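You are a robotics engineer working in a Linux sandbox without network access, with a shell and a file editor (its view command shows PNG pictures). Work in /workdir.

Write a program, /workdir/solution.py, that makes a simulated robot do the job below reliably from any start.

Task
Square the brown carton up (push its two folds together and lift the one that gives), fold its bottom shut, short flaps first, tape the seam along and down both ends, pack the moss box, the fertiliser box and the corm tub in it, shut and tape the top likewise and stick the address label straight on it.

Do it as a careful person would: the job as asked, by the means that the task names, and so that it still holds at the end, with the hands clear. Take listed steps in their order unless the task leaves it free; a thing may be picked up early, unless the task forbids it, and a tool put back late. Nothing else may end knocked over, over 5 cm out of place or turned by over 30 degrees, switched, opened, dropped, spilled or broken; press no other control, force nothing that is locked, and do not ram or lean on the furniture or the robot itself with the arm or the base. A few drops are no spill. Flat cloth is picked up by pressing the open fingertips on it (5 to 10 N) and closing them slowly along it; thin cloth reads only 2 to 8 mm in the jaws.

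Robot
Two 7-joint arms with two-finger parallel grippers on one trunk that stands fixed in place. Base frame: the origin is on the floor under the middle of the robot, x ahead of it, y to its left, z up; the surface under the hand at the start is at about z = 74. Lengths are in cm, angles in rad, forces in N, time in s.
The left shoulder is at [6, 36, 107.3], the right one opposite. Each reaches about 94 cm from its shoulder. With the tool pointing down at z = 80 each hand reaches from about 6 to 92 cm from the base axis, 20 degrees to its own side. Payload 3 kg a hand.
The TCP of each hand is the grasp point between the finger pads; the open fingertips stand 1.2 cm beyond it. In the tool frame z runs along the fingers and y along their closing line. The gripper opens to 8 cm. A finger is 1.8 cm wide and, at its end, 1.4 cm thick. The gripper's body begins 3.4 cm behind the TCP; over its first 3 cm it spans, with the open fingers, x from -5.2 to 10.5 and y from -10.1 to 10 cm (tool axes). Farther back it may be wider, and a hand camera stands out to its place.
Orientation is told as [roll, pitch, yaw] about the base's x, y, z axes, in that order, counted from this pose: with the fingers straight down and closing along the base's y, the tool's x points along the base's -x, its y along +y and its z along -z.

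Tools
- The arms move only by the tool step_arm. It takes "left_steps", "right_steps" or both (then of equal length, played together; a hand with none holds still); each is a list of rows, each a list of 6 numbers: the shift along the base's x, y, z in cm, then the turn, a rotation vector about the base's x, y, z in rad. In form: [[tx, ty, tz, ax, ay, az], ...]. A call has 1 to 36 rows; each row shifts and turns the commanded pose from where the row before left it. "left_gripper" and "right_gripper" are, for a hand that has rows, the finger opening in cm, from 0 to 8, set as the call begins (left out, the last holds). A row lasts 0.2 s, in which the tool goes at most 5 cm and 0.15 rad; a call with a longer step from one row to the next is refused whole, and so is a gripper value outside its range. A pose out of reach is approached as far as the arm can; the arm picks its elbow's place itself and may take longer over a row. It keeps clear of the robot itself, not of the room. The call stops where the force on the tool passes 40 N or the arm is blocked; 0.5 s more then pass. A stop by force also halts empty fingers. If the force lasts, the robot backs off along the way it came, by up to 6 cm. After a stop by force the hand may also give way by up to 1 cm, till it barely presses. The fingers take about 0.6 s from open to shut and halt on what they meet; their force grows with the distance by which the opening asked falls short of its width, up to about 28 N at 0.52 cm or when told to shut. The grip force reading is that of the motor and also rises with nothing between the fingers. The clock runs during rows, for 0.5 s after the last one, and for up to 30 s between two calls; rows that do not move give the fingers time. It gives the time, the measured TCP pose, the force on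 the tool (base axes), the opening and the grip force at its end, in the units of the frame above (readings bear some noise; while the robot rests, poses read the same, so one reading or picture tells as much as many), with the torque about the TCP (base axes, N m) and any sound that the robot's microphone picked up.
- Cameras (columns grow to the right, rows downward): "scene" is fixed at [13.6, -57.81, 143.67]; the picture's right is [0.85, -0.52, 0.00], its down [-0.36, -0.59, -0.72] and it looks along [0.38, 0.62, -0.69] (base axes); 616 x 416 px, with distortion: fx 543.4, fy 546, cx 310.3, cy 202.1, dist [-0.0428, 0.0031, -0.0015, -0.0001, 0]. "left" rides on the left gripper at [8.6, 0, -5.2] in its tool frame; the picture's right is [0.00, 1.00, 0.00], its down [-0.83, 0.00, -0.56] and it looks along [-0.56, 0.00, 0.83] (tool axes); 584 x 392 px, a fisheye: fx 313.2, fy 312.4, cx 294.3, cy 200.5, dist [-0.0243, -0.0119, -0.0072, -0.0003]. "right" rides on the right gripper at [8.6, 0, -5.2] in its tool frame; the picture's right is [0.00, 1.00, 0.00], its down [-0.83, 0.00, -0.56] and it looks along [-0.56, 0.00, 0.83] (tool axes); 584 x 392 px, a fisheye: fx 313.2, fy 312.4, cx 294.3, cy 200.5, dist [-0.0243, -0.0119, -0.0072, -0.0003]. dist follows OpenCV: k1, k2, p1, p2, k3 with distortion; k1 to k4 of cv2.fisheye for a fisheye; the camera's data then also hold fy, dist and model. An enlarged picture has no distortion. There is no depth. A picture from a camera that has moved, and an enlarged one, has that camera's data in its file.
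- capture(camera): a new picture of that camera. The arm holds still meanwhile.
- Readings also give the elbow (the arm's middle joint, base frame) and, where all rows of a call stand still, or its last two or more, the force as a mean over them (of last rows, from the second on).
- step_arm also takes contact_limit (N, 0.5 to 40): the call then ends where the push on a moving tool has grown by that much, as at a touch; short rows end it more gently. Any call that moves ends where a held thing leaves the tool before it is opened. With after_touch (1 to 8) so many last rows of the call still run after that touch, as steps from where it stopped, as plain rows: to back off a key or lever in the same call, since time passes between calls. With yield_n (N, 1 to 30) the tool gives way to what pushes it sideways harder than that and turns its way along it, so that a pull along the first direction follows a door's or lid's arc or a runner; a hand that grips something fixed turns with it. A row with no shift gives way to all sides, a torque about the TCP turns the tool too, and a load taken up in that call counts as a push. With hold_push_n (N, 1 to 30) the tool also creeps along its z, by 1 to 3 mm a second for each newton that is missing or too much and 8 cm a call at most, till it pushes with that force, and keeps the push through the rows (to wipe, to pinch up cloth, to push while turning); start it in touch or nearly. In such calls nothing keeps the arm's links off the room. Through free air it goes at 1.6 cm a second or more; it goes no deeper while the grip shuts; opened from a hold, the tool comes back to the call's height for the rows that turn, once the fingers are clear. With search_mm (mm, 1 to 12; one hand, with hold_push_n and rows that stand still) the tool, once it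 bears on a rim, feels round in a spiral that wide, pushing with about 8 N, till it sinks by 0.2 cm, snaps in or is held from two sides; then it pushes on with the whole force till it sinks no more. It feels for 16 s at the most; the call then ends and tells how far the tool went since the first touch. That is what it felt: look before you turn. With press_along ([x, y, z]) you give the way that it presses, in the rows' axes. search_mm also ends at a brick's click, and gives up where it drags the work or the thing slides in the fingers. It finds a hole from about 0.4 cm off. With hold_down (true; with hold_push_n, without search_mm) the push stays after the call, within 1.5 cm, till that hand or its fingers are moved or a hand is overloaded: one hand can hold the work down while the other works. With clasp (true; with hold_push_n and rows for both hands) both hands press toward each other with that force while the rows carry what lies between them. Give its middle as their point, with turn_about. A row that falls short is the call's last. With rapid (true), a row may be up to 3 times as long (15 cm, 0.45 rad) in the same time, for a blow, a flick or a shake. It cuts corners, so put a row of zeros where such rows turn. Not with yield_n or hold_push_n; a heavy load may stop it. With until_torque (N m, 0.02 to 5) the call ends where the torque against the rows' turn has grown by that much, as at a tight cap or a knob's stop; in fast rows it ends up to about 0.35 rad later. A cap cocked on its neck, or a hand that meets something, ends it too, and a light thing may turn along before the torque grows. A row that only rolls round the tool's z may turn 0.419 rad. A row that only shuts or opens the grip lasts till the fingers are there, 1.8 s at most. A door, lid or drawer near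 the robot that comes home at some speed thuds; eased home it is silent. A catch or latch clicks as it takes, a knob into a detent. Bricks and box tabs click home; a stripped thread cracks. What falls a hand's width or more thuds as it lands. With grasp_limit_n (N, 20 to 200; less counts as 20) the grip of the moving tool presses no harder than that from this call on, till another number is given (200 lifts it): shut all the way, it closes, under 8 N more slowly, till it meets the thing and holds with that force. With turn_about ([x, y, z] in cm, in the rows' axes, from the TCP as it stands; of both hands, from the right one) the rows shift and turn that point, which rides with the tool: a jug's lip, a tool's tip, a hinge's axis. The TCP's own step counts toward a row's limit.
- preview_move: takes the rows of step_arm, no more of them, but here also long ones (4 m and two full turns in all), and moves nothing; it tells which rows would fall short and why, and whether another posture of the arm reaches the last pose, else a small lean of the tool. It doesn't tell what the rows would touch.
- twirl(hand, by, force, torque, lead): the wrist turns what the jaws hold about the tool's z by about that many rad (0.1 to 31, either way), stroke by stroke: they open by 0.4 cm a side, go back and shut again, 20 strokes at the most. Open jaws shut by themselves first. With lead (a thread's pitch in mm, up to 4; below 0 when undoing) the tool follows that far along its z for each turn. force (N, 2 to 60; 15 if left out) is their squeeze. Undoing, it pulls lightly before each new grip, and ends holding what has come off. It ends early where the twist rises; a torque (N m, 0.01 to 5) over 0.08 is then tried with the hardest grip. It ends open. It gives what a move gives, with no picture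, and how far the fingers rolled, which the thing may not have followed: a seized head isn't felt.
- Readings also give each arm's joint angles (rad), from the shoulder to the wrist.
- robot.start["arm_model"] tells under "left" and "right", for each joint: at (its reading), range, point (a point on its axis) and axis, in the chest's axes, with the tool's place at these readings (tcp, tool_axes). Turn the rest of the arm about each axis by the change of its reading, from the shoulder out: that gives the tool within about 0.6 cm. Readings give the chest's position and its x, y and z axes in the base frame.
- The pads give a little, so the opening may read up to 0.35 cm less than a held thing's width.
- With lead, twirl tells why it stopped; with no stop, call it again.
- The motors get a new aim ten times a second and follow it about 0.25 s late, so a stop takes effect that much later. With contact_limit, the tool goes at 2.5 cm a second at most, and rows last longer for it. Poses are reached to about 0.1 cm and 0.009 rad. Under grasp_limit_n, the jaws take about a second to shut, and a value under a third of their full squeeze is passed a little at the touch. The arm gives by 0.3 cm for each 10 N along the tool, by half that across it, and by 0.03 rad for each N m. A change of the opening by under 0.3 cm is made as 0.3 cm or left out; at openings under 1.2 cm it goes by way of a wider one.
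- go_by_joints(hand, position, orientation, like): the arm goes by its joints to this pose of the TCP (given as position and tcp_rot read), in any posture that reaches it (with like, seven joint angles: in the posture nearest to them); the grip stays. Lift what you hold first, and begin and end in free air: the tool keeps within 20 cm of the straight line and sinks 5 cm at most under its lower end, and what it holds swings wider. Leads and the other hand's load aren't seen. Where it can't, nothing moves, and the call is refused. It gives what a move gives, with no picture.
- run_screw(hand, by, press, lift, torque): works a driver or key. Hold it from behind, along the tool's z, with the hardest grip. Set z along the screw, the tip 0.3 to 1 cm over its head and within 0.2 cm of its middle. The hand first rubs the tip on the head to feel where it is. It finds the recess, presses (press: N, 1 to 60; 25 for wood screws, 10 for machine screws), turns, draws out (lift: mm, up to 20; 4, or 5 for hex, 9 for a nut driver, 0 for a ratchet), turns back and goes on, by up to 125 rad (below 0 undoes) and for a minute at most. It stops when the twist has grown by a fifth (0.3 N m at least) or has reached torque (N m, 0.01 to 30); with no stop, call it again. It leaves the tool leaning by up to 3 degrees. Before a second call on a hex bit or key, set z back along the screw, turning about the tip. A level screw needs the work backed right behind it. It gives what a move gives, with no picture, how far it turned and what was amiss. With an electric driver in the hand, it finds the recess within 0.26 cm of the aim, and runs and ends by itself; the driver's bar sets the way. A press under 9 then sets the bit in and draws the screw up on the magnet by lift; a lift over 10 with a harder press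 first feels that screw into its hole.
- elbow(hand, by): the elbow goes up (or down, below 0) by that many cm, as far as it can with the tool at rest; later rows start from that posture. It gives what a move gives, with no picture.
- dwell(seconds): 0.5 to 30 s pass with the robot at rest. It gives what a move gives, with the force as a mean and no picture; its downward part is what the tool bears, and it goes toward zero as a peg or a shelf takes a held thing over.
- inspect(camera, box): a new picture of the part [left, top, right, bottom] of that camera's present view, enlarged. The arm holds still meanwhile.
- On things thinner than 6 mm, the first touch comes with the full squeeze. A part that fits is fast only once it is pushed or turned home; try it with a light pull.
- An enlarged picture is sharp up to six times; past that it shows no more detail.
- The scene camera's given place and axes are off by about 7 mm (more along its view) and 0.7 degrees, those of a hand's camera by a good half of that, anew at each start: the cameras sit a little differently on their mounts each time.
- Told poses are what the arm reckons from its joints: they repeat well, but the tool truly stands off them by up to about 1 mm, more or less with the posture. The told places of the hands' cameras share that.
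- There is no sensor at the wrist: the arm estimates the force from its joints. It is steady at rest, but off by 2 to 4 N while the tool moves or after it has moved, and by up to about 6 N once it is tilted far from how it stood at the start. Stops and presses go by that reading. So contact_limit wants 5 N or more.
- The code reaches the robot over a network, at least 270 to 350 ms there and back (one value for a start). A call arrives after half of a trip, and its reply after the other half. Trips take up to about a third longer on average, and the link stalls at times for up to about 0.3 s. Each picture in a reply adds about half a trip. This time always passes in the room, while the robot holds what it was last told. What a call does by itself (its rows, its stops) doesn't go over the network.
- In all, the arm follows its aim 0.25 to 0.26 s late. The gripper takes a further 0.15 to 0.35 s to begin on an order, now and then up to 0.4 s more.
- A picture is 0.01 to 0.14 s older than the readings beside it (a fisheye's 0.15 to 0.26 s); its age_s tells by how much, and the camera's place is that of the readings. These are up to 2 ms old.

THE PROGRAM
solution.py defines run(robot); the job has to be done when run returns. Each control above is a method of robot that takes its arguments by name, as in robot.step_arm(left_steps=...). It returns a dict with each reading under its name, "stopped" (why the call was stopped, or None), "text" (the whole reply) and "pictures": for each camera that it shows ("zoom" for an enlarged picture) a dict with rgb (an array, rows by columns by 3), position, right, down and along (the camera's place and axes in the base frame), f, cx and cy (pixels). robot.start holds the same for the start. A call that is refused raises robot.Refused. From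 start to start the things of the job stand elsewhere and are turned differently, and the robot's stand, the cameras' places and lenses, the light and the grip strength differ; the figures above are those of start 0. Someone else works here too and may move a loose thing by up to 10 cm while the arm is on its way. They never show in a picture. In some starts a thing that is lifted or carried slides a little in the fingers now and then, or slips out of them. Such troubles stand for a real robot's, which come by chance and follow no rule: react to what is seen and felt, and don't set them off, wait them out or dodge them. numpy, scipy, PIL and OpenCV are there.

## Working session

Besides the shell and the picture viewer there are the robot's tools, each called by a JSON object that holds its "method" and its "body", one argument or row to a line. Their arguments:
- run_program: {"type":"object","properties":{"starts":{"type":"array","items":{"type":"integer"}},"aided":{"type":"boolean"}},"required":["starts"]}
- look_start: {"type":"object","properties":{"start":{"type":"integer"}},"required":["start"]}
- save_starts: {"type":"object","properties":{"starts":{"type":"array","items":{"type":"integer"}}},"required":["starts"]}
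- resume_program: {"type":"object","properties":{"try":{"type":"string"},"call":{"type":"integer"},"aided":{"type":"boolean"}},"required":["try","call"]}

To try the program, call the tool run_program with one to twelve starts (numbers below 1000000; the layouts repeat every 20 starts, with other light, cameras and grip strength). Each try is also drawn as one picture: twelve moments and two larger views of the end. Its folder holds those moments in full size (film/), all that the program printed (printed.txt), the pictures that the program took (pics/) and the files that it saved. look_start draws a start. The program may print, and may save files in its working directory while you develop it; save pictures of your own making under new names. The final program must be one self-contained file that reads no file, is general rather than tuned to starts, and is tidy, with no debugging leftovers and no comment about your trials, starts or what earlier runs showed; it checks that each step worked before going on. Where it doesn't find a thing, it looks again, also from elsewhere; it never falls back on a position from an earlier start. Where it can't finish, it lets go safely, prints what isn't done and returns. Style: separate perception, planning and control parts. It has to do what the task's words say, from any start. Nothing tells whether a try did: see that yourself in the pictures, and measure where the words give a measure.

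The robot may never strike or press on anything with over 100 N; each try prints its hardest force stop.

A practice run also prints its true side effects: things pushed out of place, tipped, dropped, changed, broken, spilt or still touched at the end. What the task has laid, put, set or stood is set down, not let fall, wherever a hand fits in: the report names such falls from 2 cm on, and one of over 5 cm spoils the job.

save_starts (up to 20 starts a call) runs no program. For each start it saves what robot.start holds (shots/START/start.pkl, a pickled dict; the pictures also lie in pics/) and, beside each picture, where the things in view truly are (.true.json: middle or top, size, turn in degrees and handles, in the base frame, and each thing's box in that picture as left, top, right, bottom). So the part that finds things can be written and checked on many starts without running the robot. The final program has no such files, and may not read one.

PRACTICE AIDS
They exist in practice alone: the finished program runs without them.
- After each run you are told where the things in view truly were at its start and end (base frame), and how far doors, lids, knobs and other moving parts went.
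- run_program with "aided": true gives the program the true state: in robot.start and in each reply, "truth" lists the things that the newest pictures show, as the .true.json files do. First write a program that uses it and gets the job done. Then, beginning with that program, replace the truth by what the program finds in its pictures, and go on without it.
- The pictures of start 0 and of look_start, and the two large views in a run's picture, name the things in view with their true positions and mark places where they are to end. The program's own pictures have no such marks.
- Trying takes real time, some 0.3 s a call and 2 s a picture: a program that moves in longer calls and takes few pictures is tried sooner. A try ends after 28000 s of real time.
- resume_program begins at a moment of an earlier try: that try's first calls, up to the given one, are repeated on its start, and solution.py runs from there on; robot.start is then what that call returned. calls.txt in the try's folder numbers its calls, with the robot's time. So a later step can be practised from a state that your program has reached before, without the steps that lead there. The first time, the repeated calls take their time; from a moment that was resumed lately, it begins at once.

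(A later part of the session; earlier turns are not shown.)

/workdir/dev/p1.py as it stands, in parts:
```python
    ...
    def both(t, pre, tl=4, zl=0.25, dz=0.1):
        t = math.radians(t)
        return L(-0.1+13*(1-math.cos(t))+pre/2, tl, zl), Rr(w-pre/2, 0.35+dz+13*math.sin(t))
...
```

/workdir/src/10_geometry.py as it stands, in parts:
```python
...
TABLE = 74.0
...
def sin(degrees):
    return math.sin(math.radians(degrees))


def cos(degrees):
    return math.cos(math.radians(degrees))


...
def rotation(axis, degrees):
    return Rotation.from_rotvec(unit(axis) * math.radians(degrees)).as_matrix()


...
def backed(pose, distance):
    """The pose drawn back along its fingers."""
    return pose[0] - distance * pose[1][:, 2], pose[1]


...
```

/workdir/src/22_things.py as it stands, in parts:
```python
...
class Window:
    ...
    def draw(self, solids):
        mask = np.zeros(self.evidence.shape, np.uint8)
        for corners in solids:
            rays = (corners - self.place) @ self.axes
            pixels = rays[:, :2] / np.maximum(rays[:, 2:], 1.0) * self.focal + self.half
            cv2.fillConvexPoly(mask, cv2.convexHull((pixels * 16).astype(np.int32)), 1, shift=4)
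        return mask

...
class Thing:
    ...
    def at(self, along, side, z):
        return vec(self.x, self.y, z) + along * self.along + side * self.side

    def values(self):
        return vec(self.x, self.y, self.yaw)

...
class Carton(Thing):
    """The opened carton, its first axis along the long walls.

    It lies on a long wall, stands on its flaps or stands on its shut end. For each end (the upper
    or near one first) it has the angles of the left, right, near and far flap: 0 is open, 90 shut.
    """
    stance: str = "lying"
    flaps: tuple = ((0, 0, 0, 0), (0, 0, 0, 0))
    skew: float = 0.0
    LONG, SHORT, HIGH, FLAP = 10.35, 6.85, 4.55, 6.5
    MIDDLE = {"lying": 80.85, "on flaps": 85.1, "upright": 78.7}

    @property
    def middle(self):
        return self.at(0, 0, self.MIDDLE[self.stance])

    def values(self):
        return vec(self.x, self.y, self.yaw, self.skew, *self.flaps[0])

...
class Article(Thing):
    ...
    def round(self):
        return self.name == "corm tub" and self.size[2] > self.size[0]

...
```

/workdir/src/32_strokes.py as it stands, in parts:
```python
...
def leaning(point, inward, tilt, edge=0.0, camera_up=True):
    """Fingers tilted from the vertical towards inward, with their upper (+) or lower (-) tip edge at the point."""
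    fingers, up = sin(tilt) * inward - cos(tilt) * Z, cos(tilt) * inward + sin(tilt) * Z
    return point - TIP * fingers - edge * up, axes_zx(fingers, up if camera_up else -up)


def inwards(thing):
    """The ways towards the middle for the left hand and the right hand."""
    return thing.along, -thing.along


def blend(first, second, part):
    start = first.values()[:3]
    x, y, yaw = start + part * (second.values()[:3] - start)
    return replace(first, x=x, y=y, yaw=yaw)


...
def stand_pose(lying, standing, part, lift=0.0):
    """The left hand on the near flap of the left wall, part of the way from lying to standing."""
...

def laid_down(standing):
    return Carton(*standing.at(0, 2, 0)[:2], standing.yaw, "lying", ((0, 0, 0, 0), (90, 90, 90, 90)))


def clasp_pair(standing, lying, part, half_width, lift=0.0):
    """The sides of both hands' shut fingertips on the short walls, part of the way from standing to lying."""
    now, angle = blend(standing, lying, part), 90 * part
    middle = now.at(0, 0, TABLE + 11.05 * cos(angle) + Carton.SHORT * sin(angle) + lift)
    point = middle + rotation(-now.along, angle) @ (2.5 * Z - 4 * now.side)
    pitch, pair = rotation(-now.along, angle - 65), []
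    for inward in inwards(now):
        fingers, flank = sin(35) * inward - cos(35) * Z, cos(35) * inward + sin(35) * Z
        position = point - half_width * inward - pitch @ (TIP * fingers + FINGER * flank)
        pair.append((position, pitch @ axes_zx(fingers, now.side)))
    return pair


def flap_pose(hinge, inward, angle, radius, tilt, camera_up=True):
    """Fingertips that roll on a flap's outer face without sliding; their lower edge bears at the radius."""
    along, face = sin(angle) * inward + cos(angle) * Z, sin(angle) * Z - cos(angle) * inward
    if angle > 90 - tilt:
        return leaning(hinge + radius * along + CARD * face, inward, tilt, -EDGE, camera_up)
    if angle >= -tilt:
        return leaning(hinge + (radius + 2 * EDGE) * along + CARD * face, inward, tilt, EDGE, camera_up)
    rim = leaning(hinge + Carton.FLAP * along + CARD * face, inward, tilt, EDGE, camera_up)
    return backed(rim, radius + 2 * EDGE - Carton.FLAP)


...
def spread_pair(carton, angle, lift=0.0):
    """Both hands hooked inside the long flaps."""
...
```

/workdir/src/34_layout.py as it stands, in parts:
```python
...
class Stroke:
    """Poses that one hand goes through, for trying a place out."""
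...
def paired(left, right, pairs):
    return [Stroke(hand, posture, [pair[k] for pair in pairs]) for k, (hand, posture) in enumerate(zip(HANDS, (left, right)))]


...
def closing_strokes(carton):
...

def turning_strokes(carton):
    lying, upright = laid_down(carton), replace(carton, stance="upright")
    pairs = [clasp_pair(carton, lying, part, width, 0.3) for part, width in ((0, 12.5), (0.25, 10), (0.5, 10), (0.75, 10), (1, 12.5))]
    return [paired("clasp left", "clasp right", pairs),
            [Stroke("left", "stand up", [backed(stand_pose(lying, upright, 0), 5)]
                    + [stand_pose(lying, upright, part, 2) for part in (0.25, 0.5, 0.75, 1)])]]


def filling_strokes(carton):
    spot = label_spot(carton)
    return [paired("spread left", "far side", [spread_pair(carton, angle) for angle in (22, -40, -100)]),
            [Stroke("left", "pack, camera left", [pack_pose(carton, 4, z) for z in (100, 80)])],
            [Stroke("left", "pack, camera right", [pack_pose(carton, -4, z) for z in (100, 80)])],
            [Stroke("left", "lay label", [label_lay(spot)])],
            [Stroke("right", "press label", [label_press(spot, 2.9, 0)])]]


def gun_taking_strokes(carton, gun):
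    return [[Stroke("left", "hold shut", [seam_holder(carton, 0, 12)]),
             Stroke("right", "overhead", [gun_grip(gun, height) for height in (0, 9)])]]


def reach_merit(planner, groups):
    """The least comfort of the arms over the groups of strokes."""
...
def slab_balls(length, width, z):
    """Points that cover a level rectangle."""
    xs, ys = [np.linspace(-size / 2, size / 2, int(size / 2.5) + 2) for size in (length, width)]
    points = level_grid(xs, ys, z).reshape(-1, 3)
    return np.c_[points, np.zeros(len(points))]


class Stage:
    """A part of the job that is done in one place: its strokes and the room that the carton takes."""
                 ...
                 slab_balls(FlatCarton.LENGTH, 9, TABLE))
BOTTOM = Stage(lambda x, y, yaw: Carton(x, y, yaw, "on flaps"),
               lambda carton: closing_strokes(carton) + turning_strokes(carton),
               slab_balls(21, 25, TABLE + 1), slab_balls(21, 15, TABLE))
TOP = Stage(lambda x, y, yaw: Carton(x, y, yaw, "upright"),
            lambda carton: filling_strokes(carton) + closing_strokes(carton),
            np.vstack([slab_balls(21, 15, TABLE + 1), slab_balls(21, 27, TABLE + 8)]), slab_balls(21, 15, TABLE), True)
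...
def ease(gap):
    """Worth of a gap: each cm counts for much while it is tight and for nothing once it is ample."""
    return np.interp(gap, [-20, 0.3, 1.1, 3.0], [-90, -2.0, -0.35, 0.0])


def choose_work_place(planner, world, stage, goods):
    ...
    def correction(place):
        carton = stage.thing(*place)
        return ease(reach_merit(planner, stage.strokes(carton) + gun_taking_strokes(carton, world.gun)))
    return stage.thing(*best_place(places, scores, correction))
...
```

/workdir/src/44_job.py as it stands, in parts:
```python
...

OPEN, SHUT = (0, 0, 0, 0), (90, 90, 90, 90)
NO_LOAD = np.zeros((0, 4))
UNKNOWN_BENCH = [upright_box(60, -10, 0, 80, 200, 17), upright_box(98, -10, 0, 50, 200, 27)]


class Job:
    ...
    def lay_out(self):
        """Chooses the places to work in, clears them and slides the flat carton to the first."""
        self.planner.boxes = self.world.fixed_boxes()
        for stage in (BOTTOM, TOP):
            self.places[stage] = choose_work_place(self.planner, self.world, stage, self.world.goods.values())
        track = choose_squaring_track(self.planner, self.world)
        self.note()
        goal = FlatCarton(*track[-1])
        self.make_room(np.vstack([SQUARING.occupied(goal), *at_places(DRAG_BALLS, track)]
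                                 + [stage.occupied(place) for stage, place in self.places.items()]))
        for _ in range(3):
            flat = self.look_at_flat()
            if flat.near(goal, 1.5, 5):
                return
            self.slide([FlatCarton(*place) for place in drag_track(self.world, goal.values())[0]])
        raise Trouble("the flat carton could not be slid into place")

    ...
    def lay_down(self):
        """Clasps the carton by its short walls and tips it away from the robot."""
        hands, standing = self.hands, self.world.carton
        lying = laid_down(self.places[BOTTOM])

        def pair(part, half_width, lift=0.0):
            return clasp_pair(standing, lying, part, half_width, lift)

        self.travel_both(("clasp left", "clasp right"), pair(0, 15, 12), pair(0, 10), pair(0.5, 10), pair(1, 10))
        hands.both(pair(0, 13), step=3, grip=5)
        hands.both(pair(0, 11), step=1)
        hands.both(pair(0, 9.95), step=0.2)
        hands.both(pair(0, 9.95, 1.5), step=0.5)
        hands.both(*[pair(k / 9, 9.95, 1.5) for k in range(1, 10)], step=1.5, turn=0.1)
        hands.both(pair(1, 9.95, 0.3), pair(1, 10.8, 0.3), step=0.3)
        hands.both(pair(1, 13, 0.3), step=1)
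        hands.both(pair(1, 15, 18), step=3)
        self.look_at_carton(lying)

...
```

```bash
cd /workdir && cat src/20_cameras.py dev/tail.py build dev/fake.py dev/lib.py
```

```text
# ======================================================================================
# Perception: cameras and colours
# ======================================================================================

@dataclass
class Shot:
    """A picture from a hand's fisheye, the tool's pose and opening, and the outline of the other arm."""
    hand: str
    picture: dict
    tool: tuple
    opening: float
    partner: np.ndarray

    def camera(self, mount):
        """Place and axes of the lens; mount is its error (shift, rotation vector) in the tool's axes."""
        told = squared_up(np.column_stack([self.picture[key] for key in ("right", "down", "along")]))
        turn = Rotation.from_rotvec(self.tool[1] @ mount[3:]).as_matrix()
        return self.picture["position"] + self.tool[1] @ mount[:3], turn @ told

    def _bend(self, angle):
        k, square = self.picture["dist"], angle * angle
        return 1 + square * (k[0] + square * (k[1] + square * (k[2] + square * k[3])))

    def pixels(self, rays):
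        """Pixels of directions given in the camera's axes."""
        radius = np.hypot(rays[..., 0], rays[..., 1]) + 1e-9
        angle = np.minimum(np.arctan2(radius, rays[..., 2]), 1.25)
        scale, picture = angle * self._bend(angle) / radius, self.picture
        return np.stack([picture["f"] * rays[..., 0] * scale + picture["cx"],
                         picture["fy"] * rays[..., 1] * scale + picture["cy"]], -1)

    def rays(self, pixels):
        picture = self.picture
        a, b = (pixels[..., 0] - picture["cx"]) / picture["f"], (pixels[..., 1] - picture["cy"]) / picture["fy"]
        angle = radius = np.hypot(a, b) + 1e-9
        for _ in range(10):
            angle = radius / self._bend(np.minimum(angle, 1.25))
        return np.stack([a / radius * np.sin(angle), b / radius * np.sin(angle), np.cos(angle)], -1)

    def unhidden(self):
        """Mask of the pixels that show neither the robot nor the dark rim of the lens."""
        rows, columns = self.picture["rgb"].shape[:2]
        rays = self.rays(np.stack(np.meshgrid(np.arange(columns), np.arange(rows)), -1).astype(float))
        place, axes = self.camera(np.zeros(6))
        along_tool = rays @ axes.T @ self.tool[1]
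        free = (rays[..., 2] > 0.58) & (along_tool[..., 2] > -0.21 * along_tool[..., 0])
        own = placed(finger_balls(self.opening) + [0, 0, 0, 0.7], self.tool)
        for ball in np.vstack([own, self.partner + [0, 0, 0, 0.8]]):
            towards = (ball[:3] - place) @ axes
            distance = np.linalg.norm(towards)
            if distance > ball[3]:
                free &= rays @ towards < math.sqrt(distance ** 2 - ball[3] ** 2)
        return free


def matched_rays(shots):
    """(first shot, second shot, rays in the first, rays in the second) for the features they share."""
    finder, matcher = cv2.SIFT_create(contrastThreshold=0.015), cv2.BFMatcher()
    features = []
    for shot in shots:
        grey = cv2.cvtColor(shot.picture["rgb"], cv2.COLOR_RGB2GRAY)
        grey = cv2.normalize(grey, None, 0, 255, cv2.NORM_MINMAX)
        points, words = finder.detectAndCompute(grey, shot.unhidden().astype(np.uint8))
        features.append((shot.rays(np.array([p.pt for p in points]).reshape(-1, 2) - 0.25), words))
    pairs = []
    for i, (rays_i, words_i) in enumerate(features):
        for j, (rays_j, words_j) in enumerate(features[:i]):
            if min(len(rays_i), len(rays_j)) > 10:
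                good = [a for a, b in matcher.knnMatch(words_i, words_j, k=2) if a.distance < 0.75 * b.distance]
                pairs.append((i, j, rays_i[[m.queryIdx for m in good]], rays_j[[m.trainIdx for m in good]]))
    return pairs


def find_mounts(shots):
    """How each hand's camera truly sits, from the demand that matched rays meet."""
    def misses(mounts, pairs):
        cameras = [shot.camera(mounts.reshape(2, 6)[HANDS.index(shot.hand)]) for shot in shots]
        result = []
        for i, j, rays_i, rays_j in pairs:
            base = unit(cameras[j][0] - cameras[i][0])
            a, b = rays_i @ cameras[i][1].T, rays_j @ cameras[j][1].T
            normal_a, normal_b = np.cross(base, a), np.cross(base, b)
            spread = np.sqrt((normal_a ** 2).sum(1) + (normal_b ** 2).sum(1))
            result.append(313 * (normal_a * b).sum(1) / spread)
        return result

    usual = np.tile([0.3, 0.3, 0.3, 0.007, 0.007, 0.007], 2)
    mounts, pairs = np.zeros(12), matched_rays(shots)
    for gate in (12.0, 2.5):
        pairs = [(i, j, a[np.abs(miss) < gate], b[np.abs(miss) < gate])
                 for (i, j, a, b), miss in zip(pairs, misses(mounts, pairs))]
        weights = [min(1.0, math.sqrt(6 / max(len(a), 1))) for _, _, a, _ in pairs]

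        def residuals(guess):
            softened = [w * miss / (1 + miss ** 2) ** 0.3 for w, miss in zip(weights, misses(guess, pairs))]
            return np.concatenate(softened + [guess / usual])

        mounts = least_squares(residuals, mounts, x_scale=usual).x
    return dict(zip(HANDS, mounts.reshape(2, 6)))


def tints(rgb):
    """Warmth (grey to orange), redness (green to pink) and log brightness of each pixel."""
    r, g, b = np.moveaxis(np.log(cv2.GaussianBlur(rgb.astype(np.float32), (0, 0), 0.7) + 6), -1, 0)
    return np.dstack([0.55 * (r - g) - 0.835 * (b - g), 0.835 * (r - g) + 0.55 * (b - g), (r + g + b) / 3])


def between(value, low, high, soft):
    return np.minimum(value - low, high - value) / soft


# How surely a pixel shows each material (1 yes, -1 no), from its tints relative to the table's.
COLOURS = {
    "table": lambda w, r, light: [between(w, -0.075, 0.125, 0.03), between(r, -0.07, 0.06, 0.03), (light + 1) / 0.1],
    "card": lambda w, r, light: [(w - 0.14) / 0.08, between(r, -0.22, 0.1, 0.05)],
    "tape": lambda w, r, light: [(w - 0.42) / 0.08, between(r, -0.22, 0.1, 0.05)],
    "paper": lambda w, r, light: [(-0.075 - w) / 0.03, between(r, -0.12, 0.12, 0.03), (light + 0.4) / 0.1],
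    "bright": lambda w, r, light: [(0.1 - w) / 0.05, between(r, -0.12, 0.12, 0.03), (light + 0.25) / 0.3],
    "dark": lambda w, r, light: [(-0.1 - w) / 0.06, between(r, -0.2, 0.12, 0.05), (-0.45 - light) / 0.2],
    "green": lambda w, r, light: [(-0.24 - r) / 0.2, between(w, -0.45, 0.33, 0.1)],
    "yellow": lambda w, r, light: [(w - 0.38) / 0.3, (-0.17 - r) / 0.12, (w + 0.8 * r - 0.1) / 0.1],
    "purple": lambda w, r, light: [(-0.25 - w) / 0.2, (r - 0.3) / 0.25],
}


def table_tints(shots):
    """The commonest tint in the middle of the bench, as this camera shows it."""
    samples = []
    for shot in shots:
        place, axes = shot.camera(np.zeros(6))
        bench = np.stack(np.meshgrid(np.arange(35.0, 75), np.arange(-60.0, 25), TABLE), -1).reshape(-1, 3)
        u, v = shot.pixels((bench - place) @ axes).round().astype(int).T
        free = shot.unhidden()
        inside = (u >= 0) & (u < free.shape[1]) & (v >= 0) & (v < free.shape[0])
        u, v = u[inside], v[inside]
        samples.append(tints(shot.picture["rgb"])[v, u][free[v, u]])
    samples = np.vstack(samples)
    counts, edges = np.histogram(samples[:, 0], bins=150, range=(-0.5, 1.0))
    peak = edges[np.convolve(counts, np.ones(17), "same").argmax()]
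    return np.median(samples[np.abs(samples[:, 0] - peak) < 0.09], axis=0)


class View:
    """A shot with its camera truly placed and its colours taken relative to the table."""

    def __init__(self, shot, mount, table):
        self.shot = shot
        self.place, self.axes = shot.camera(mount)
        self.tints = tints(shot.picture["rgb"]) - table.astype(np.float32)
        self.free = shot.unhidden().astype(np.float32)
        plain = (np.abs(self.tints[..., :2] - [0.02, 0]) < [0.08, 0.05]).all(axis=2) & (self.free > 0)
        if plain.mean() > 0.03:
            self.tints[..., 2] -= np.median(self.tints[..., 2][plain])

    def sample(self, image, points):
        """The image's values where a grid of points appears; 0 outside the picture."""
        pixels = self.shot.pixels((points - self.place) @ self.axes).astype(np.float32)
        return cv2.remap(image, pixels[..., 0], pixels[..., 1], cv2.INTER_LINEAR)

    def evidence(self, colour):
        tests = COLOURS[colour](*np.moveaxis(self.tints, -1, 0))
        return np.clip(np.minimum.reduce(tests), -1, 1).astype(np.float32) * self.free

    def hide(self, boxes):
        """Leaves out the pixels in which these boxes are seen."""
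        for box in boxes:
            corners = box.corners()
            rays = (np.vstack([corners, *[(corners + corner) / 2 for corner in corners]]) - self.place) @ self.axes
            if rays[:, 2].min() > 0:
                cv2.fillConvexPoly(self.free, cv2.convexHull(self.shot.pixels(rays).astype(np.int32)), 0)


def colour_map(views, colour, points):
    """Mean evidence for a colour at a grid of points, over the views that show them."""
    total = sum(view.sample(view.evidence(colour), points) for view in views)
    return total / (sum(view.sample(view.free, points) for view in views) + 0.2)


def level_grid(xs, ys, z):
    return np.stack(np.broadcast_arrays(xs[:, None], ys[None, :], z), -1)




# ---------------- DEV TAIL ----------------
import pickle, sys, traceback, base64, time as _time
_L=open('log.txt','w')
def log(*a):
    print(*a,file=_L); _L.flush()
def _f(v,n=1): return '('+' '.join('%.*f'%(n,x) for x in v)+')'
class _D: n=0; truth={}; shots=[]; fits=[]; last={}; stage=''
class _Proxy:
    def __init__(s,r): s._r=r; s.start=r.start; s.Refused=r.Refused
    def __getattr__(s,name):
        fn=getattr(s._r,name)
        def call(**k):
            try: rep=fn(**k)
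            except s._r.Refused as e:
                log('  REFUSED',name,str(e)[:120]); raise
            _D.n+=1
            fr=sys._getframe(1); chain=[]
            while fr:
                if type(fr.f_locals.get('self')).__name__=='Job' or (chain and fr.f_code.co_name=='roll'): chain.append('%s:%d'%(fr.f_code.co_name,fr.f_lineno))
                fr=fr.f_back
            heard=[l[6:].strip() for l in rep.get('text','').splitlines() if l.startswith('heard:')]
            hs=[h for h in HANDS if h+'_steps' in k or k.get('hand')==h or k.get('camera')==h]
            txt='' if name=='capture' else ' '.join('%s%s F%s o%.2f'%(h[0].upper(),_f(rep[h+'_position']),_f(rep[h+'_ft_force'],0),rep[h+'_opening']) for h in (hs or HANDS))
            if name=='go_by_joints': txt+=' q'+_f(rep[hs[0]+'_joint angles'])
            log('  #%d %s %s %s'%(_D.n,name[:4],'<'.join(chain[:2]),txt),*(['STOP',rep['stopped'][:70]] if rep.get('stopped') else []),*heard)
            if name=='capture':
                _D.truth=rep.get('truth') or []
                for x in _D.truth:
                    if x['name'] in GOODS or x['name'] in('green tape gun','label feeder','brown carton'):
                        c=vec(*x['centre']); o=_D.last.get(x['name'])
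                        if o is not None and np.linalg.norm(c-o)>0.5 and x['name']!='brown carton': log('  MOVED',x['name'],_f(o),'->',_f(c))
                        _D.last[x['name']]=c
            return rep
        return call
_shoot=Hands.shoot
def shoot(s,hand):
    sh=_shoot(s,hand); sh.n=_D.n; sh.truth=_D.truth
    _D.shots.append(dict(n=sh.n,hand=hand,picture=sh.picture,tool=sh.tool,opening=sh.opening,partner=sh.partner,truth=sh.truth,stage=_D.stage)); return sh
Hands.shoot=shoot
def true_of(T,thing):
    g=lambda n:T.get('brown carton '+n); C=lambda x:vec(*x['centre'])
    if isinstance(thing,(Carton,FlatCarton)):
        e=None
        for n,s in (('front top flap',1),('front bottom flap',-1),('back top flap',-1),('back bottom flap',1)):
            if g(n): e=s*unit(g(n)['axis']); break
        if e is None: return None
        yaw=math.degrees(math.atan2(e[1],e[0])); t=None
        for n in ('left wall','right wall','back wall'):
            if g(n): t=-unit(g(n)['axis'])
        if isinstance(thing,FlatCarton): m=C(T['brown carton'])+6.5*e
        elif g('left wall') and g('right wall'): m=(C(g('left wall'))+C(g('right wall')))/2
        elif 'brown carton' in T and g('back wall'): m=(C(T['brown carton'])+C(g('back wall')))/2
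        else: return None
        fl=' '.join('%s%s=%.0f'%(a[0],b[0].upper(),g(a+' '+b+' flap')['now']) for b in('top','bottom') for a in('left','right','front','back') if g(a+' '+b+' flap'))
        return m,yaw,'z%.1f w%s %s'%(m[2],g('left wall') and round(g('left wall')['now']),fl),180
    name={Gun:'green tape gun',Feeder:'label feeder',Label:'address label'}.get(type(thing)) or thing.name
    if name not in T: return None
    x=T[name]; yaw=x['yaw']+(90 if x['size'][0]<x['size'][1] or isinstance(thing,Feeder) else 0)
    return C(x),yaw,'z%.1f tilt%s'%(x['centre'][2],x['tilt']),360 if isinstance(thing,Gun) else 90 if isinstance(thing,Feeder) else 180
_fit=fit_outline
def fit_outline(views,colour,guesses,*a,**k):
    r=_fit(views,colour,guesses,*a,**k)
    T={x['name']:x for v in views for x in v.shot.truth}; th=r or guesses[0]
    try: t=true_of(T,th)
    except Exception as e: t=None
    txt=''
    if t: d=vec(th.x,th.y,0)-t[0]; txt='ERR %.2f %.2f %.1f | %s'%(d@th.along,d@th.side,wrap(th.yaw-t[1],t[3]),t[2])
    log('  FIT',type(th).__name__,getattr(th,'name','')[:4],'None' if r is None else _f(th.values()),'v%d'%len(views),txt)
    _D.fits.append(dict(ns=[v.shot.n for v in views],colour=colour,guesses=[(type(g).__name__,dict(g.__dict__)) for g in guesses],a=a,k=k,stage=_D.stage))
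    return r
_share=coloured_share
def coloured_share(views,colour,points):
    r=_share(views,colour,points); log('  SHARE',colour,'%.2f'%r); return r
def _pack(o):
    if isinstance(o,(Thing,World,Bench,Box,Grip)): return ('@',type(o).__name__,_pack(o.__dict__))
    if isinstance(o,Stage): return ('$','BOTTOM' if o is BOTTOM else 'TOP')
    if isinstance(o,dict): return {_pack(k):_pack(v) for k,v in o.items()}
    if isinstance(o,list): return [_pack(v) for v in o]
    return o
def _unpack(o):
    if isinstance(o,tuple) and len(o) and isinstance(o[0],str) and o[0]=='@':
        x=object.__new__(globals()[o[1]]); x.__dict__.update(_unpack(o[2])); return x
    if isinstance(o,tuple) and len(o) and isinstance(o[0],str) and o[0]=='$': return globals()[o[1]]
    if isinstance(o,dict): return {_unpack(k):_unpack(v) for k,v in o.items()}
    if isinstance(o,list): return [_unpack(v) for v in o]
    return o
_JOB=[]
_steps=Job.steps
class _Stop(BaseException): pass
def steps(job):
    _JOB.append(job); out=[]; first=0
    if RESUME:
        st=_unpack(pickle.loads(base64.b64decode(RESUME))); first=st['k']; _D.n=st['n']
        job.__dict__.update(st['job']); job.eyes.mounts,job.eyes.tables=st['eyes']; job.planner.__init__(st['start']); job.note()
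    for k,(name,fn) in enumerate(_steps(job)):
        def step(k=k,name=name,fn=fn):
            if k>LAST: raise _Stop
            _D.stage=name; log('STEP',k,name,'call',_D.n,'t=%.0f'%job.hands.reading['t'])
            if k: pickle.dump(_pack(dict(k=k,n=_D.n,start=_JOB[1],eyes=(job.eyes.mounts,job.eyes.tables),job={a:b for a,b in job.__dict__.items() if a not in('hands','planner','eyes','views')})),open('state%d.pkl'%k,'wb'))
            try: fn()
            except Trouble as e: log('TROUBLE',k,e); raise
            if k==1: log('  PLACES',[_f(p.values()[:3]) for p in job.places.values()])
        if k>=first: out.append((name,step))
    _JOB.append(st['start'] if RESUME else {k:job.hands.robot.start[k] for k in('arm_model','chest position','chest axes')})
    return out
Job.steps=steps
_run=run
def run(robot):
    if RESUME: robot.start.update(pickle.loads(base64.b64decode(RESUME))['start'])
    try: _run(_Proxy(robot)); log('END')
    except _Stop: log('END (limit)')
    except Exception: log('CRASH',traceback.format_exc()[-700:])
    for sh in _D.shots:
        cv2.imwrite('s%d.png'%sh['n'],sh['picture']['rgb'][:,:,::-1]); sh['picture']={k:v for k,v in sh['picture'].items() if k!='rgb'}
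    pickle.dump(dict(shots=_D.shots,fits=_D.fits,eyes=(_JOB[0].eyes.mounts,_JOB[0].eyes.tables)),open('data.pkl','wb'))
#!/usr/bin/env python3
"""./build final | ./build [last step] [run dir, step to resume from]"""
import glob,sys,base64,pickle
s='\n\n'.join(open(f).read().strip()+'\n' for f in sorted(glob.glob('/workdir/src/*.py')))
a=sys.argv[1:]
if a[:1]!=['final']:
    res=None
    if len(a)>1:
        raw=open('/workdir/runs/%s/state%s.pkl'%(a[1],a[2]),'rb').read(); res=base64.b64encode(raw).decode(); print('call',pickle.loads(raw)['n'])
    s+='\nLAST=%s\nRESUME=%r\n'%(a[0] if a else 99,res)+open('/workdir/dev/tail.py').read()
open('/workdir/solution.py','w').write(s)
compile(s,'solution.py','exec')
# kinematic dry run: python3 dev/fake.py starts...
exec(open('/workdir/dev/lib.py').read())
import multiprocessing as mp, traceback
def world_of(s):
    f=f'/tmp/w{s}.pkl'
    if not os.path.exists(f): pickle.dump(find_world(sviews(s)[0]),open(f,'wb'))
    return pickle.load(open(f,'rb'))
class Fake:
    class Refused(Exception): pass
    def __init__(s,st):
        s.start=st; s.P=Planner(st); s.q={h:vec(*st[h+'_joint angles']) for h in HANDS}; s.op={h:8. for h in HANDS}; s.n=0; s.rows=0
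        s.cmd={h:s.P.arms[h].pose(s.q[h]) for h in HANDS}; s.out=[]; s.worst={}
    def rep(s,stopped=None):
        r=dict(stopped=stopped,text='heard: snap',t=0); s.n+=1
        for h in HANDS:
            p,R=s.cmd[h]; r.update({h+'_position':p.copy(),h+'_tcp_rot':Rotation.from_matrix(R@TOOL_DOWN.T).as_euler('xyz'),h+'_joint angles':s.q[h],h+'_ft_force':[0,0,0],h+'_opening':s.op[h],h+'_moment':[0,0,0]})
        return r
    def where(s):
        fr=sys._getframe(1)
        while type(fr.f_locals.get('self')).__name__!='Job' or fr.f_code.co_name in('travel','travel_both','park','roll'): fr=fr.f_back
        return fr
    def check(s,hs):
        fr=s.where(); P=s.job.planner; W=s.job.world
        B={h:P.balls(h,s.q[h]) for h in HANDS}; g={'arms':gap_between(B['left'],B['right'])}
        for h in hs:
            g['room'+h[0]]=10*P.arms[h].room(s.q[h]); g['self'+h[0]]=P.body_gap(B[h],None)+1
            if W: g['fixed'+h[0]]=float(gap_to_boxes(B[h],W.fixed_boxes()+(W.gun.boxes() if W.gun and 'gun' not in fr.f_code.co_name else [])))+0.5
        if g['arms']<1.5:
            a,c=B['left'],B['right']; d=np.linalg.norm(a[:,None,:3]-c[None,:,:3],axis=2)-a[:,None,3]-c[None,:,3]; s.pair=np.unravel_index(d.argmin(),d.shape); g['arms%d-%d'%tuple(x//4*4 for x in s.pair)]=g.pop('arms')
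        for k,v in g.items():
            key=(fr.f_code.co_name,k)
            if v<s.worst.get(key,(1.5,))[0]: s.worst[key]=(v,fr.f_lineno)
    def step_arm(s,**k):
        hs=[h for h in HANDS if h+'_steps' in k]; fr=s.where(); name=fr.f_code.co_name
        rows=len(k[hs[0]+'_steps']); s.rows+=rows+4; stop=None
        if name=='square' and k.get('contact_limit')==6: rows=1; stop='touch'
        for h in hs:
            if h+'_gripper' in k:
                s.op[h]=k[h+'_gripper']
                if s.op[h]==0: s.op[h]=fr.f_locals['grip'].width if name=='take' else 2.2 if h=='right' else 0.3
                s.job.planner.opening[h]=s.op[h]
        for i in range(rows):
            for h in hs:
                r=vec(*k[h+'_steps'][i]); p,R=s.cmd[h]; s.cmd[h]=p+r[:3],Rotation.from_rotvec(r[3:]).as_matrix()@R
                if i%3==0 or i==rows-1:
                    q=s.P.arms[h].solve(s.cmd[h],s.q[h],12)
                    if q is None: s.worst[name,'IK'+h[0]]=(-9,fr.f_lineno)
                    else: s.q[h]=q
            if i%3==0 or i==rows-1: s.check(hs)
        return s.rep(stop)
    def go_by_joints(s,hand,position,orientation,like):
        s.rows+=15; s.q[hand]=vec(*like); s.cmd[hand]=s.P.arms[hand].pose(s.q[hand]); return s.rep()
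    def dwell(s,seconds): s.rows+=5*seconds; return s.rep()
    def capture(s,camera): s.n+=1; return dict(pictures={camera:None})
class FV:
    def hide(s,b): pass
Eyes._view=lambda s,shot:FV()
find_mounts=lambda s:None; table_tints=lambda s:None
_fw=find_world
def draw(s,W,job):
    im=np.full((330,500,3),255,np.uint8); px=lambda p:np.c_[(35-p[:,1])*5,(88-p[:,0])*5].astype(np.int32)
    cv2.polylines(im,[px(W.bench.outline)],True,(0,0,0))
    def bx(b,c): cv2.polylines(im,[cv2.convexHull(px(b.corners()[b.corners()[:,2]<b.corners()[:,2].min()+.1]))],True,c)
    for b in W.boxes(): bx(b,(150,150,150))
    for b in job.world.carton.boxes(): bx(b,(0,0,255))
    for st,c in((BOTTOM,(255,0,0)),(TOP,(0,160,0))): bx(job.places[st].boxes()[0],c)
    for a in job.world.goods.values(): bx(a.boxes()[0],(255,0,255))
    cv2.putText(im,str(s),(5,20),0,.6,(0,0,0)); cv2.imwrite('/tmp/lay%d.png'%s,im)
def dry(s):
    global find_world,fit_outline,find_gun,coloured_share
    W=WORLDS[s]; find_world=lambda v:W
    fit_outline=lambda v,c,g,*a,**k:g[0] if v else None; find_gun=lambda v,near:near; coloured_share=lambda *a:1.0
    r=Fake(start(s)); job=r.job=Job(r); o='%d:'%s; t0=time.time()
    for name,step in job.steps():
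        try:
            step()
            if name=='make room': draw(s,W,job)
        except Exception as e:
            o+=' FAIL %s: %s @%s'%(name,repr(e),[(f.name,f.lineno) for f in traceback.extract_tb(e.__traceback__)][1:5])
            if isinstance(e,NoWay):
                tb=e.__traceback__
                while tb.tb_next: tb=tb.tb_next
                L=tb.tb_frame.f_locals; P=job.planner; h=L['hand']; o+='\n   goal %s start gap %.1f'%(L['poses'][0][0],P.gap(h,L['start'],L['partner']))
                for q in P.postures(h,L['poses'],L['seeds'],L['partner'])[:2] or [P.arms[h].solve(L['poses'][0],L['seeds'][0])]:
                    if q is not None: b=P.balls(h,q); o+='\n   q%s body %.1f boxes %s merit %.1f\n'%(q,P.body_gap(b,L['partner']),np.array([gap_to_boxes(b[9:],[x]) for x in P.boxes]).round(),P.follow(h,L['poses'],q,L['partner'])[1])
            break
    o+=' calls %d robot %.0fs cpu %.0fs '%(r.n,r.rows*.2,time.time()-t0)+' '.join('%s/%s %.1f@%d'%(*k,*v) for k,v in r.worst.items())
    return o
if __name__=='__main__':
    ss=[int(a) for a in sys.argv[1:]] or SS
    del find_mounts,table_tints; exec(open('/workdir/src/20_cameras.py').read())
    WORLDS={s:world_of(s) for s in ss}; find_mounts=lambda s:None; table_tints=lambda s:None
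    with mp.Pool(2) as p:
        for o in p.map(dry,ss,1): print(o)
import pickle,sys,time,glob,os,json
for f in sorted(glob.glob('/workdir/src/*.py')): exec(compile(open(f).read(),f,'exec'))
np.set_printoptions(precision=2,suppress=True,linewidth=200)
def survey(s):
    shots,T=pickle.load(open(f'/workdir/runs/059_start{s}/survey.pkl','rb')); return [Shot(**x) for x in shots],T
SS=[0,1,2,8,13,14,17,19]
def tile(ims,cols,sc=1,out='/tmp/a.png'):
    ims=[cv2.resize(i if i.ndim==3 else np.dstack([i]*3),None,fx=sc,fy=sc,interpolation=cv2.INTER_AREA) for i in ims]
    h=max(i.shape[0] for i in ims); w=max(i.shape[1] for i in ims)
    ims=[np.pad(i,((0,h-i.shape[0]),(0,w-i.shape[1]),(0,0))) for i in ims]
    while len(ims)%cols: ims.append(ims[0]*0)
    cv2.imwrite(out,np.vstack([np.hstack(ims[i:i+cols]) for i in range(0,len(ims),cols)])[:,:,::-1])
def sviews(s):
    shots,T=survey(s)
    if not os.path.exists(f'/tmp/mm{s}.pkl'): pickle.dump(find_mounts(shots),open(f'/tmp/mm{s}.pkl','wb'))
    m=pickle.load(open(f'/tmp/mm{s}.pkl','rb')); tt={h:table_tints([x for x in shots if x.hand==h]) for h in HANDS}
    return [View(x,m[x.hand],tt[x.hand]) for x in shots],T
def err(th,c,yaw,per=180):
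    if th is None: return '      NONE      '
    d=vec(th.x,th.y,0)-c; e=heading(yaw); return '%5.2f %5.2f %4.1f'%(d@e,d@across(e),wrap(th.yaw-yaw,per))
def start(s): return pickle.load(open(f'/workdir/shots/{s}/start.pkl','rb'))
def why(P,hand,poses,seed,partner):
    arm=P.arms[hand]; q=vec(*seed)
    for pose in poses:
        q=arm.solve(pose,q)
        if q is None: print('   none'); return
        b=P.balls(hand,q)
        def am(a,c,o1=0,o2=0):
            d=np.linalg.norm(a[:,None,:3]-c[None,:,:3],axis=2)-a[:,None,3]-c[None,:,3]; i,j=np.unravel_index(d.argmin(),d.shape); return '%.1f(%d,%d)'%(d.min(),i+o1,j+o2)
        print('   ',q,'room %.2f'%arm.room(q),am(b[24:],b[:9],24),am(b[24:40],b[9:17],24,9),am(b[43:],b[9:19],43,9),am(b[12:],P.pedestals,12),'arms',am(b,partner) if partner is not None else '')
def whyg(P,g):
    partner=None
    for s in g:
        P.load[s.hand]=s.load; P.opening[s.hand]=5; print(s.posture)
        why(P,s.hand,s.poses,POSTURE[s.posture],partner)
        q,m=P.follow(s.hand,s.poses,vec(*POSTURE[s.posture]),partner)
        partner=None if q is None else P.balls(s.hand,q[0])
```

```bash
cd /workdir && grep -n "def clasp_turn" -A32 dev/p1.py; grep -n "def stand" -A28 dev/p1.py; ls runs | tail -5; sed -n 1,60p runs/045_start16/solution.py | grep -n clasp; grep -n "clasp_turn(" runs/045_start16/solution.py
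```

```text
141:def clasp_turn(b, m, e, m2, e2, tau=83, sw0=60, off=(-4,2.5), w0=9.95):
142-    def P(k, w, lift=0):
143-        ang=90*k; r=math.radians(ang); ee=unit(e+(e2-e)*k); f=np.cross(Z,ee); Q=lean(-ee,ang)
144-        mm=m+(m2-m)*k; mm[2]=74+11.05*math.cos(r)+6.85*math.sin(r)+lift
145-        p=mm+Q@(off[0]*f+off[1]*Z)
146-        return side(ee,p-w*ee,tau,ang-sw0,ax=-ee), side(-ee,p+w*ee,tau,ang-sw0,ax=-ee)
147-    for k,h in enumerate(('left','right')):
148-        travel(b,h,*P(0,15,12)[k],like=([0.3,0.5,0.3,2.3,2.2,1.2,-0.9],[0.1,0.5,-0.5,2.4,1.4,1.8,-0.8])[k])
149-    go2(b,[P(0,13)],lg=5,rg=5,v=3); go2(b,[P(0,11)],v=1); go2(b,[P(0,w0)],v=0.2); say(b,'clasp')
150-    go2(b,[P(0,w0,1.5)],v=0.5); cpose(b,'up',cams=('scene',))
151-    go2(b,[P(k/9,w0,1.5) for k in range(1,10)],v=1.5,w=0.1); cpose(b,'turned',cams=('scene',),name='turned')
152-    go2(b,[P(1,w0,0.3)],v=0.3); cpose(b,'down',cams=('scene',))
153-    go2(b,[P(1,10.8,0.3)],v=0.3); go2(b,[P(1,13,0.3)],v=1); go2(b,[P(1,15,18)],v=3)
154-def spread(b, m, e):
155-    h = m+4.55*Z; f=np.cross(Z,e)
156-    def P(a,r,tau,up=0):
157-        a=math.radians(a); out=[]
158-        for i in (f,-f):
159-            p=h-6.5*i+r*(math.sin(a)*i+math.cos(a)*Z)+0.2*(math.cos(a)*i-math.sin(a)*Z)+up*Z
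160-            out.append(spin(side(i,p,tau,edge=-0.85)))
161-        return out
162-    l,r=P(22,5.4,30,8)
163-    travel(b,'right',r[0]+V(2,-3,4),r[1],[0.2,0.3,0,1.8,0,1.5,-3.0])
164-    travel(b,'left',l[0]+V(-3,3,4),l[1],[1.0,0.1,0.3,2.4,-1.0,1.0,-0.0])
165-    go2(b,[P(22,5.4,30,4)],v=2,lg=5,rg=5); go2(b,[P(22,5.4,30)],v=1); cpose(b,'in',name='s0',cams=('scene','left','right'))
166-    go2(b,[P(0,5,28),P(-20,5,22),P(-40,5,15)],v=0.5); cpose(b,'-40',cams=('scene',))
167-    go2(b,[P(-60,5,8),P(-80,5,0),P(-100,5,0)],v=0.5); cpose(b,'-100',cams=('scene',),name='s1')
168-    b.last=b.r.dwell(seconds=5)
169-    go2(b,[P(-70,5,5),P(-40,5,10),P(-30,6,15,3)],v=1); cpose(b,'rest',cams=('scene',))
170-    l,r=b.cmd['left'],b.cmd['right']
171-    b.move(left=(l[0]+V(-3,6,12),l[1]),right=(r[0]+V(0,-10,12),r[1]))
172-def pack(b, name, m, e, s, cam, width, height, floor, like):
173-    T=tru(b,'goods',cams=('left',))
118:def stand(b, m, e, m2, e2, foot=4.9):
119-    def P(k, back=0, lift=0):
120-        ang=90*k; r=math.radians(ang); ee=unit(e+(e2-e)*k); f=np.cross(Z,ee); Q=lean(-ee,ang)
121-        mm=m+(m2-m)*k; mm[2]=74+6.85*math.cos(r)+foot*math.sin(r)+lift
122-        R=Q@lean(-ee,-60)@frame_zy(-Z,ee)
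123-        return mm+Q@(-10.17*ee-9.7*f+2*Z)-back*R[:,2], R
124-    p,R=P(0,5); travel(b,'left',p+V(0,4,14),R,[1.1,0.3,0.3,2.3,-1.6,1.1,-0.5]); b.move(left=(p,R),lg=3,v=3)
125-    b.move(left=P(0,3),v=2); b.move(left=P(0),v=1)
126-    b.move(left=P(0),lg=0); b.last=b.r.dwell(seconds=1)
127-    b.move(left=[P(k/9,lift=min(3,k)) for k in range(1,10)],v=1.5,w=0.08); cpose(b,'k',cams=('left',))
128-    b.move(left=P(1,lift=0.6),v=1); b.move(left=P(1,lift=0.05),v=0.2)
129-    b.move(left=[P(1)]*4,lg=3); b.move(left=P(1,10),v=2)
130-GU=-5.0
131-def take_gun(b):
132-    b.joints('right',V(50,-42,104),R_DOWN,like=[0,0,0,2.2,0,1,0])
133-    G = tru(b,'gun',cams=('right',))['green tape gun']
134-    g = V(*G['centre']); u = dirv(G['yaw']); v = np.cross(Z,u)
135-    P = g + GU*u - 1.8*v; R = frame_zx(-Z, -u)
136-    b.move(right=(P+8*Z,R), rg=6)
137-    b.move(right=(P+1*Z,R), v=2); b.move(right=(P,R), v=0.4)
138-    b.move(right=(P,R), rg=0); b.last=b.r.dwell(seconds=1)
139-    b.move(right=(P+18*Z,R), v=1); b.move(right=(P+32*Z,R), v=2); b.last=b.r.dwell(seconds=1); guntruth(b,'lift', name='g2')
140-    guntruth(b,'lift','scene')
141-def clasp_turn(b, m, e, m2, e2, tau=83, sw0=60, off=(-4,2.5), w0=9.95):
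142-    def P(k, w, lift=0):
143-        ang=90*k; r=math.radians(ang); ee=unit(e+(e2-e)*k); f=np.cross(Z,ee); Q=lean(-ee,ang)
144-        mm=m+(m2-m)*k; mm[2]=74+11.05*math.cos(r)+6.85*math.sin(r)+lift
145-        p=mm+Q@(off[0]*f+off[1]*Z)
146-        return side(ee,p-w*ee,tau,ang-sw0,ax=-ee), side(-ee,p+w*ee,tau,ang-sw0,ax=-ee)
059_start19
059_start2
059_start8
060_start16
060_start19
388:def clasp_turn(b, m, e, m2, e2, tau=83, sw0=60, off=(-4,2.5), w0=9.95):
440:    clasp_turn(b,m,e,V(51,-18,0),-Y)
```

View /workdir/start0/pics/000_scene.png

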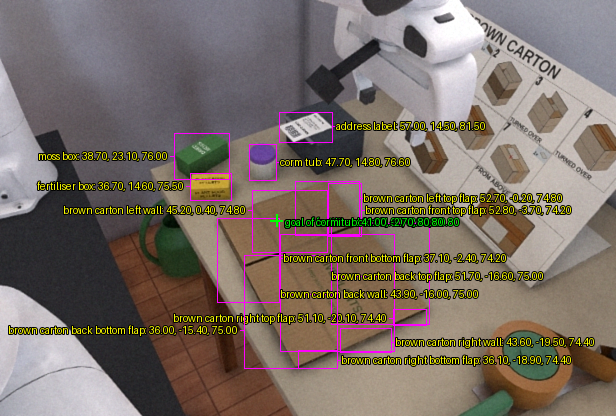

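```bash
cd /workdir && grep -n "^def side" -A10 dev/p1.py && grep -n "^def lean" -A3 dev/*.py | head -8 && python3 - <<'E'
import re
p='src/32_strokes.py'; s=open(p).read()
a=s.index('def laid_down'); b=s.index('def flap_pose')
s=s[:a]+'''def clasp_pair(standing, lying, part, half_width, lift=0.0):
    """Both hands' fingertips on the short walls, part of the way from standing to lying."""
    now, angle = blend(standing, lying, part), 90 * part
    middle = now.at(0, 0, TABLE + 11.05 * cos(angle) + Carton.SHORT * sin(angle) + lift)
    point = middle + rotation(-now.along, angle) @ (2.5 * Z - 4 * now.side)
    roll, pair = rotation(-now.along, angle - 60), []
    for inward in inwards(now):
        position, axes = leaning(-half_width * inward, inward, 83)
        pair.append((point + roll @ position, roll @ axes))
    return pair


'''+s[b:]
open(p,'w').write(s)
p='src/34_layout.py'; s=open(p).read()
a=s.index('def turning_strokes'); b=s.index('def filling_strokes')
s=s[:a]+'''def bottom_strokes(carton):
    pairs = [clasp_pair(carton, carton, part, width) for part, width in ((0, 12), (0, 10), (0.25, 10))]
    return closing_strokes(carton) + [paired("clasp left", "clasp right", pairs)]


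def turning_strokes(lying):
    pairs = [clasp_pair(lying, lying, part, width, 0.3) for part, width in ((0.5, 10), (0.75, 10), (1, 10), (1, 12))]
    upright = replace(lying, stance="upright")
    return [paired("clasp left", "clasp right", pairs),
            [Stroke("left", "stand up", [backed(stand_pose(lying, upright, 0), 5), stand_pose(lying, upright, 0.25, 2)])]]


'''+s[b:]
s=s.replace('''    return [paired("spread left", "far side", [spread_pair(carton, angle) for angle in (22, -40, -100)]),''','''    return [[Stroke("left", "stand up", [stand_pose(carton, carton, part) for part in (0.5, 0.75, 1)])],
            paired("spread left", "far side", [spread_pair(carton, angle) for angle in (22, -40, -100)]),''')
s=s.replace('''BOTTOM = Stage(lambda x, y, yaw: Carton(x, y, yaw, "on flaps"),
               lambda carton: closing_strokes(carton) + turning_strokes(carton),
               slab_balls(21, 25, TABLE + 1), slab_balls(21, 15, TABLE))
''','''BOTTOM = Stage(lambda x, y, yaw: Carton(x, y, yaw, "on flaps"), bottom_strokes,
               slab_balls(21, 15, TABLE + 1), slab_balls(21, 15, TABLE))
TURNING = Stage(lambda x, y, yaw: Carton(x, y, yaw, "lying", (OPEN, SHUT)), turning_strokes,
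                slab_balls(21, 22, TABLE + 1), slab_balls(21, 12, TABLE))
''')
s=s.replace('''        return ease(reach_merit(planner, stage.strokes(carton) + gun_taking_strokes(carton, world.gun)))''','''        taping = [] if stage is TURNING else gun_taking_strokes(carton, world.gun)
        return ease(reach_merit(planner, stage.strokes(carton) + taping))''')
open(p,'w').write(s)
p='src/44_job.py'; s=open(p).read()
s=s.replace('OPEN, SHUT = (0, 0, 0, 0), (90, 90, 90, 90)\n','')
s=s.replace('for stage in (BOTTOM, TOP):','for stage in (BOTTOM, TURNING, TOP):')
s=s.replace('lying = laid_down(self.places[BOTTOM])','lying = self.places[TURNING]')
s=s.replace('''        hands.both(pair(0, 13), step=3, grip=5)
''','''        hands.both(pair(0, 12, 3), step=3, grip=5)
        hands.both(pair(0, 12), step=1)
''').replace('''        hands.both(pair(1, 13, 0.3), step=1)
        hands.both(pair(1, 15, 18), step=3)''','''        hands.both(pair(1, 12, 0.3), pair(1, 12, 5), step=1)
        hands.both(pair(1, 14, 18), step=3)''').replace('pair(0, 15, 12), pair(0, 10)','pair(0, 13, 12), pair(0, 10)')
open(p,'w').write(s)
p='src/22_things.py'; s=open(p).read()
s=s.replace('''@dataclass
class Carton(Thing):''','''OPEN, SHUT = (0, 0, 0, 0), (90, 90, 90, 90)


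@dataclass
class Carton(Thing):''').replace('flaps: tuple = ((0, 0, 0, 0), (0, 0, 0, 0))','flaps: tuple = (OPEN, OPEN)')
open(p,'w').write(s)
p='dev/tail.py'; s=open(p).read()
s=s.replace("('$','BOTTOM' if o is BOTTOM else 'TOP')","('$','BOTTOM' if o is BOTTOM else 'TOP' if o is TOP else 'TURNING')")
open(p,'w').write(s)
p='dev/fake.py'; s=open(p).read()
s=s.replace("(TOP,(0,160,0)))","(TOP,(0,160,0)),(TURNING,(0,160,255)))")
s=s.replace("if name=='make room': draw(s,W,job)","if name=='make room': draw(s,W,job); o+=' '.join(str(p.values()[:3].round()) for p in job.places.values())")
open(p,'w').write(s)
E
export OMP_NUM_THREADS=1; time python3 dev/fake.py
```

```text
62:def side(i, p, tau, sw=0, edge=0.85, ax=None):
63-    t=math.radians(tau); R=frame_zx(math.sin(t)*i-math.cos(t)*Z, math.cos(t)*i+math.sin(t)*Z)
64-    if sw: R = lean(ax,sw)@R
65-    return p-R@V(edge,0,1.2),R
66-def go2(b, ps, **k): return b.move(left=[p[0] for p in ps], right=[p[1] for p in ps], **k)
67-def to_sides(b, m, e):
68-    for h,i in (('left',e),('right',-e)):
69-        p = m-20*i; p[2]=108
70-        b.joints(h,*side(i,p,55),like=LIKE[h])
71-def turn(b, m, e, half0, half1, off, sgn, m2, e2, sw0=45):
72-    """half0/half1: (half depth, half height) before; off: clasp point (forward, up) from m; sgn +1 tips away from robot"""
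dev/off.py:22:def lean(axis, d): return rot(axis, math.radians(d))
dev/off.py-23-def rq(qs,idx=(0,-1)): return None if qs is None else [np.round(qs[i],1).tolist() for i in idx]
dev/off.py-24-def skeleton(h,q):
dev/off.py-25-    p,R,pts,ax=ARM[h].fk(q)
--
dev/p1.py:1:def lean(axis, d): return rot(axis, math.radians(d))
dev/p1.py-2-def cpose(b, tag='', name=None, cams=('left','right')):
dev/p1.py-3-    T = tru(b, tag, cams=cams, name=name); g = lambda n: T.get('brown carton '+n)
0:[ 51. -14. -91.] [ 42. -14. -91.] [ 51. -14. -91.] calls 446 robot 1063s cpu 14s put_gun_back/fixedr 1.5@365 take_label/fixedl 0.4@428 stick_label/arms48-48 -1.7@442
1:[ 50. -20. -91.] [ 51. -20. -91.] [ 51. -20. -91.] calls 461 robot 1096s cpu 13s take_label/fixedl 0.4@428 stick_label/arms48-48 -1.7@442
2:[ 48. -14. -91.] [  52.  -16. -101.] [ 46. -14. -96.] calls 461 robot 1093s cpu 21s take/rooml 0.6@106 take_label/fixedl 0.4@428 stick_label/arms48-48 -1.7@442
8:[ 51.  -9. -91.] [ 48.  -9. -81.] [ 50.  -9. -91.] calls 457 robot 1095s cpu 17s slide/roomr 1.4@165 take_label/fixedl 0.4@428 stick_label/arms48-48 -1.7@442
13:[ 51. -19. -86.] [ 51. -19. -86.] [ 52. -21. -91.] calls 454 robot 1075s cpu 15s take/fixedl 1.5@107 take_label/fixedl 0.4@428 stick_label/arms48-48 -1.7@442
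14:[ 48. -21. -91.] [ 36. -18. -81.] [ 44. -22. -96.] FAIL shut and tape the top: NoWay('no way found for the left arm') @[('tape', 401), ('fold_long_flaps', 325), ('travel', 25), ('travel', 94)]
   goal [ 29.63 -16.98  96.91] start gap 3.7
   q[ 2.52  1.13 -1.37  1.94  0.23  1.07  1.61] body -0.7 boxes [41. 40. 26. 25. 36. 32. 30. 31. 38. 14. 10.] merit -0.7

   q[ 2.53  1.19 -1.4   1.94  0.3   1.09  1.56] body -0.7 boxes [41. 40. 26. 25. 36. 32. 30. 31. 38. 14. 10.] merit -0.7
 calls 365 robot 853s cpu 14s slide/fixedr 0.2@171 slide/roomr 1.2@173 put_gun_back/fixedr 1.4@365
17:[ 51.  -9. -91.] [ 38.  -9. -91.] [ 51.  -8. -91.] calls 445 robot 1063s cpu 14s take/rooml 0.5@106 take/fixedl 0.6@115 take_label/fixedl 0.4@428 stick_label/arms48-48 -1.7@442
19:[ 51. -15. -91.] [ 45. -10. -86.] [ 51. -15. -91.] calls 458 robot 1087s cpu 14s take/fixedl 0.7@109 take_label/fixedl 0.4@428 stick_label/arms48-48 -1.7@442
real	1m1.818s
user	1m59.626s
sys	0m0.379s
```

```bash
cd /workdir && ./build
```

```text
(no output)
```

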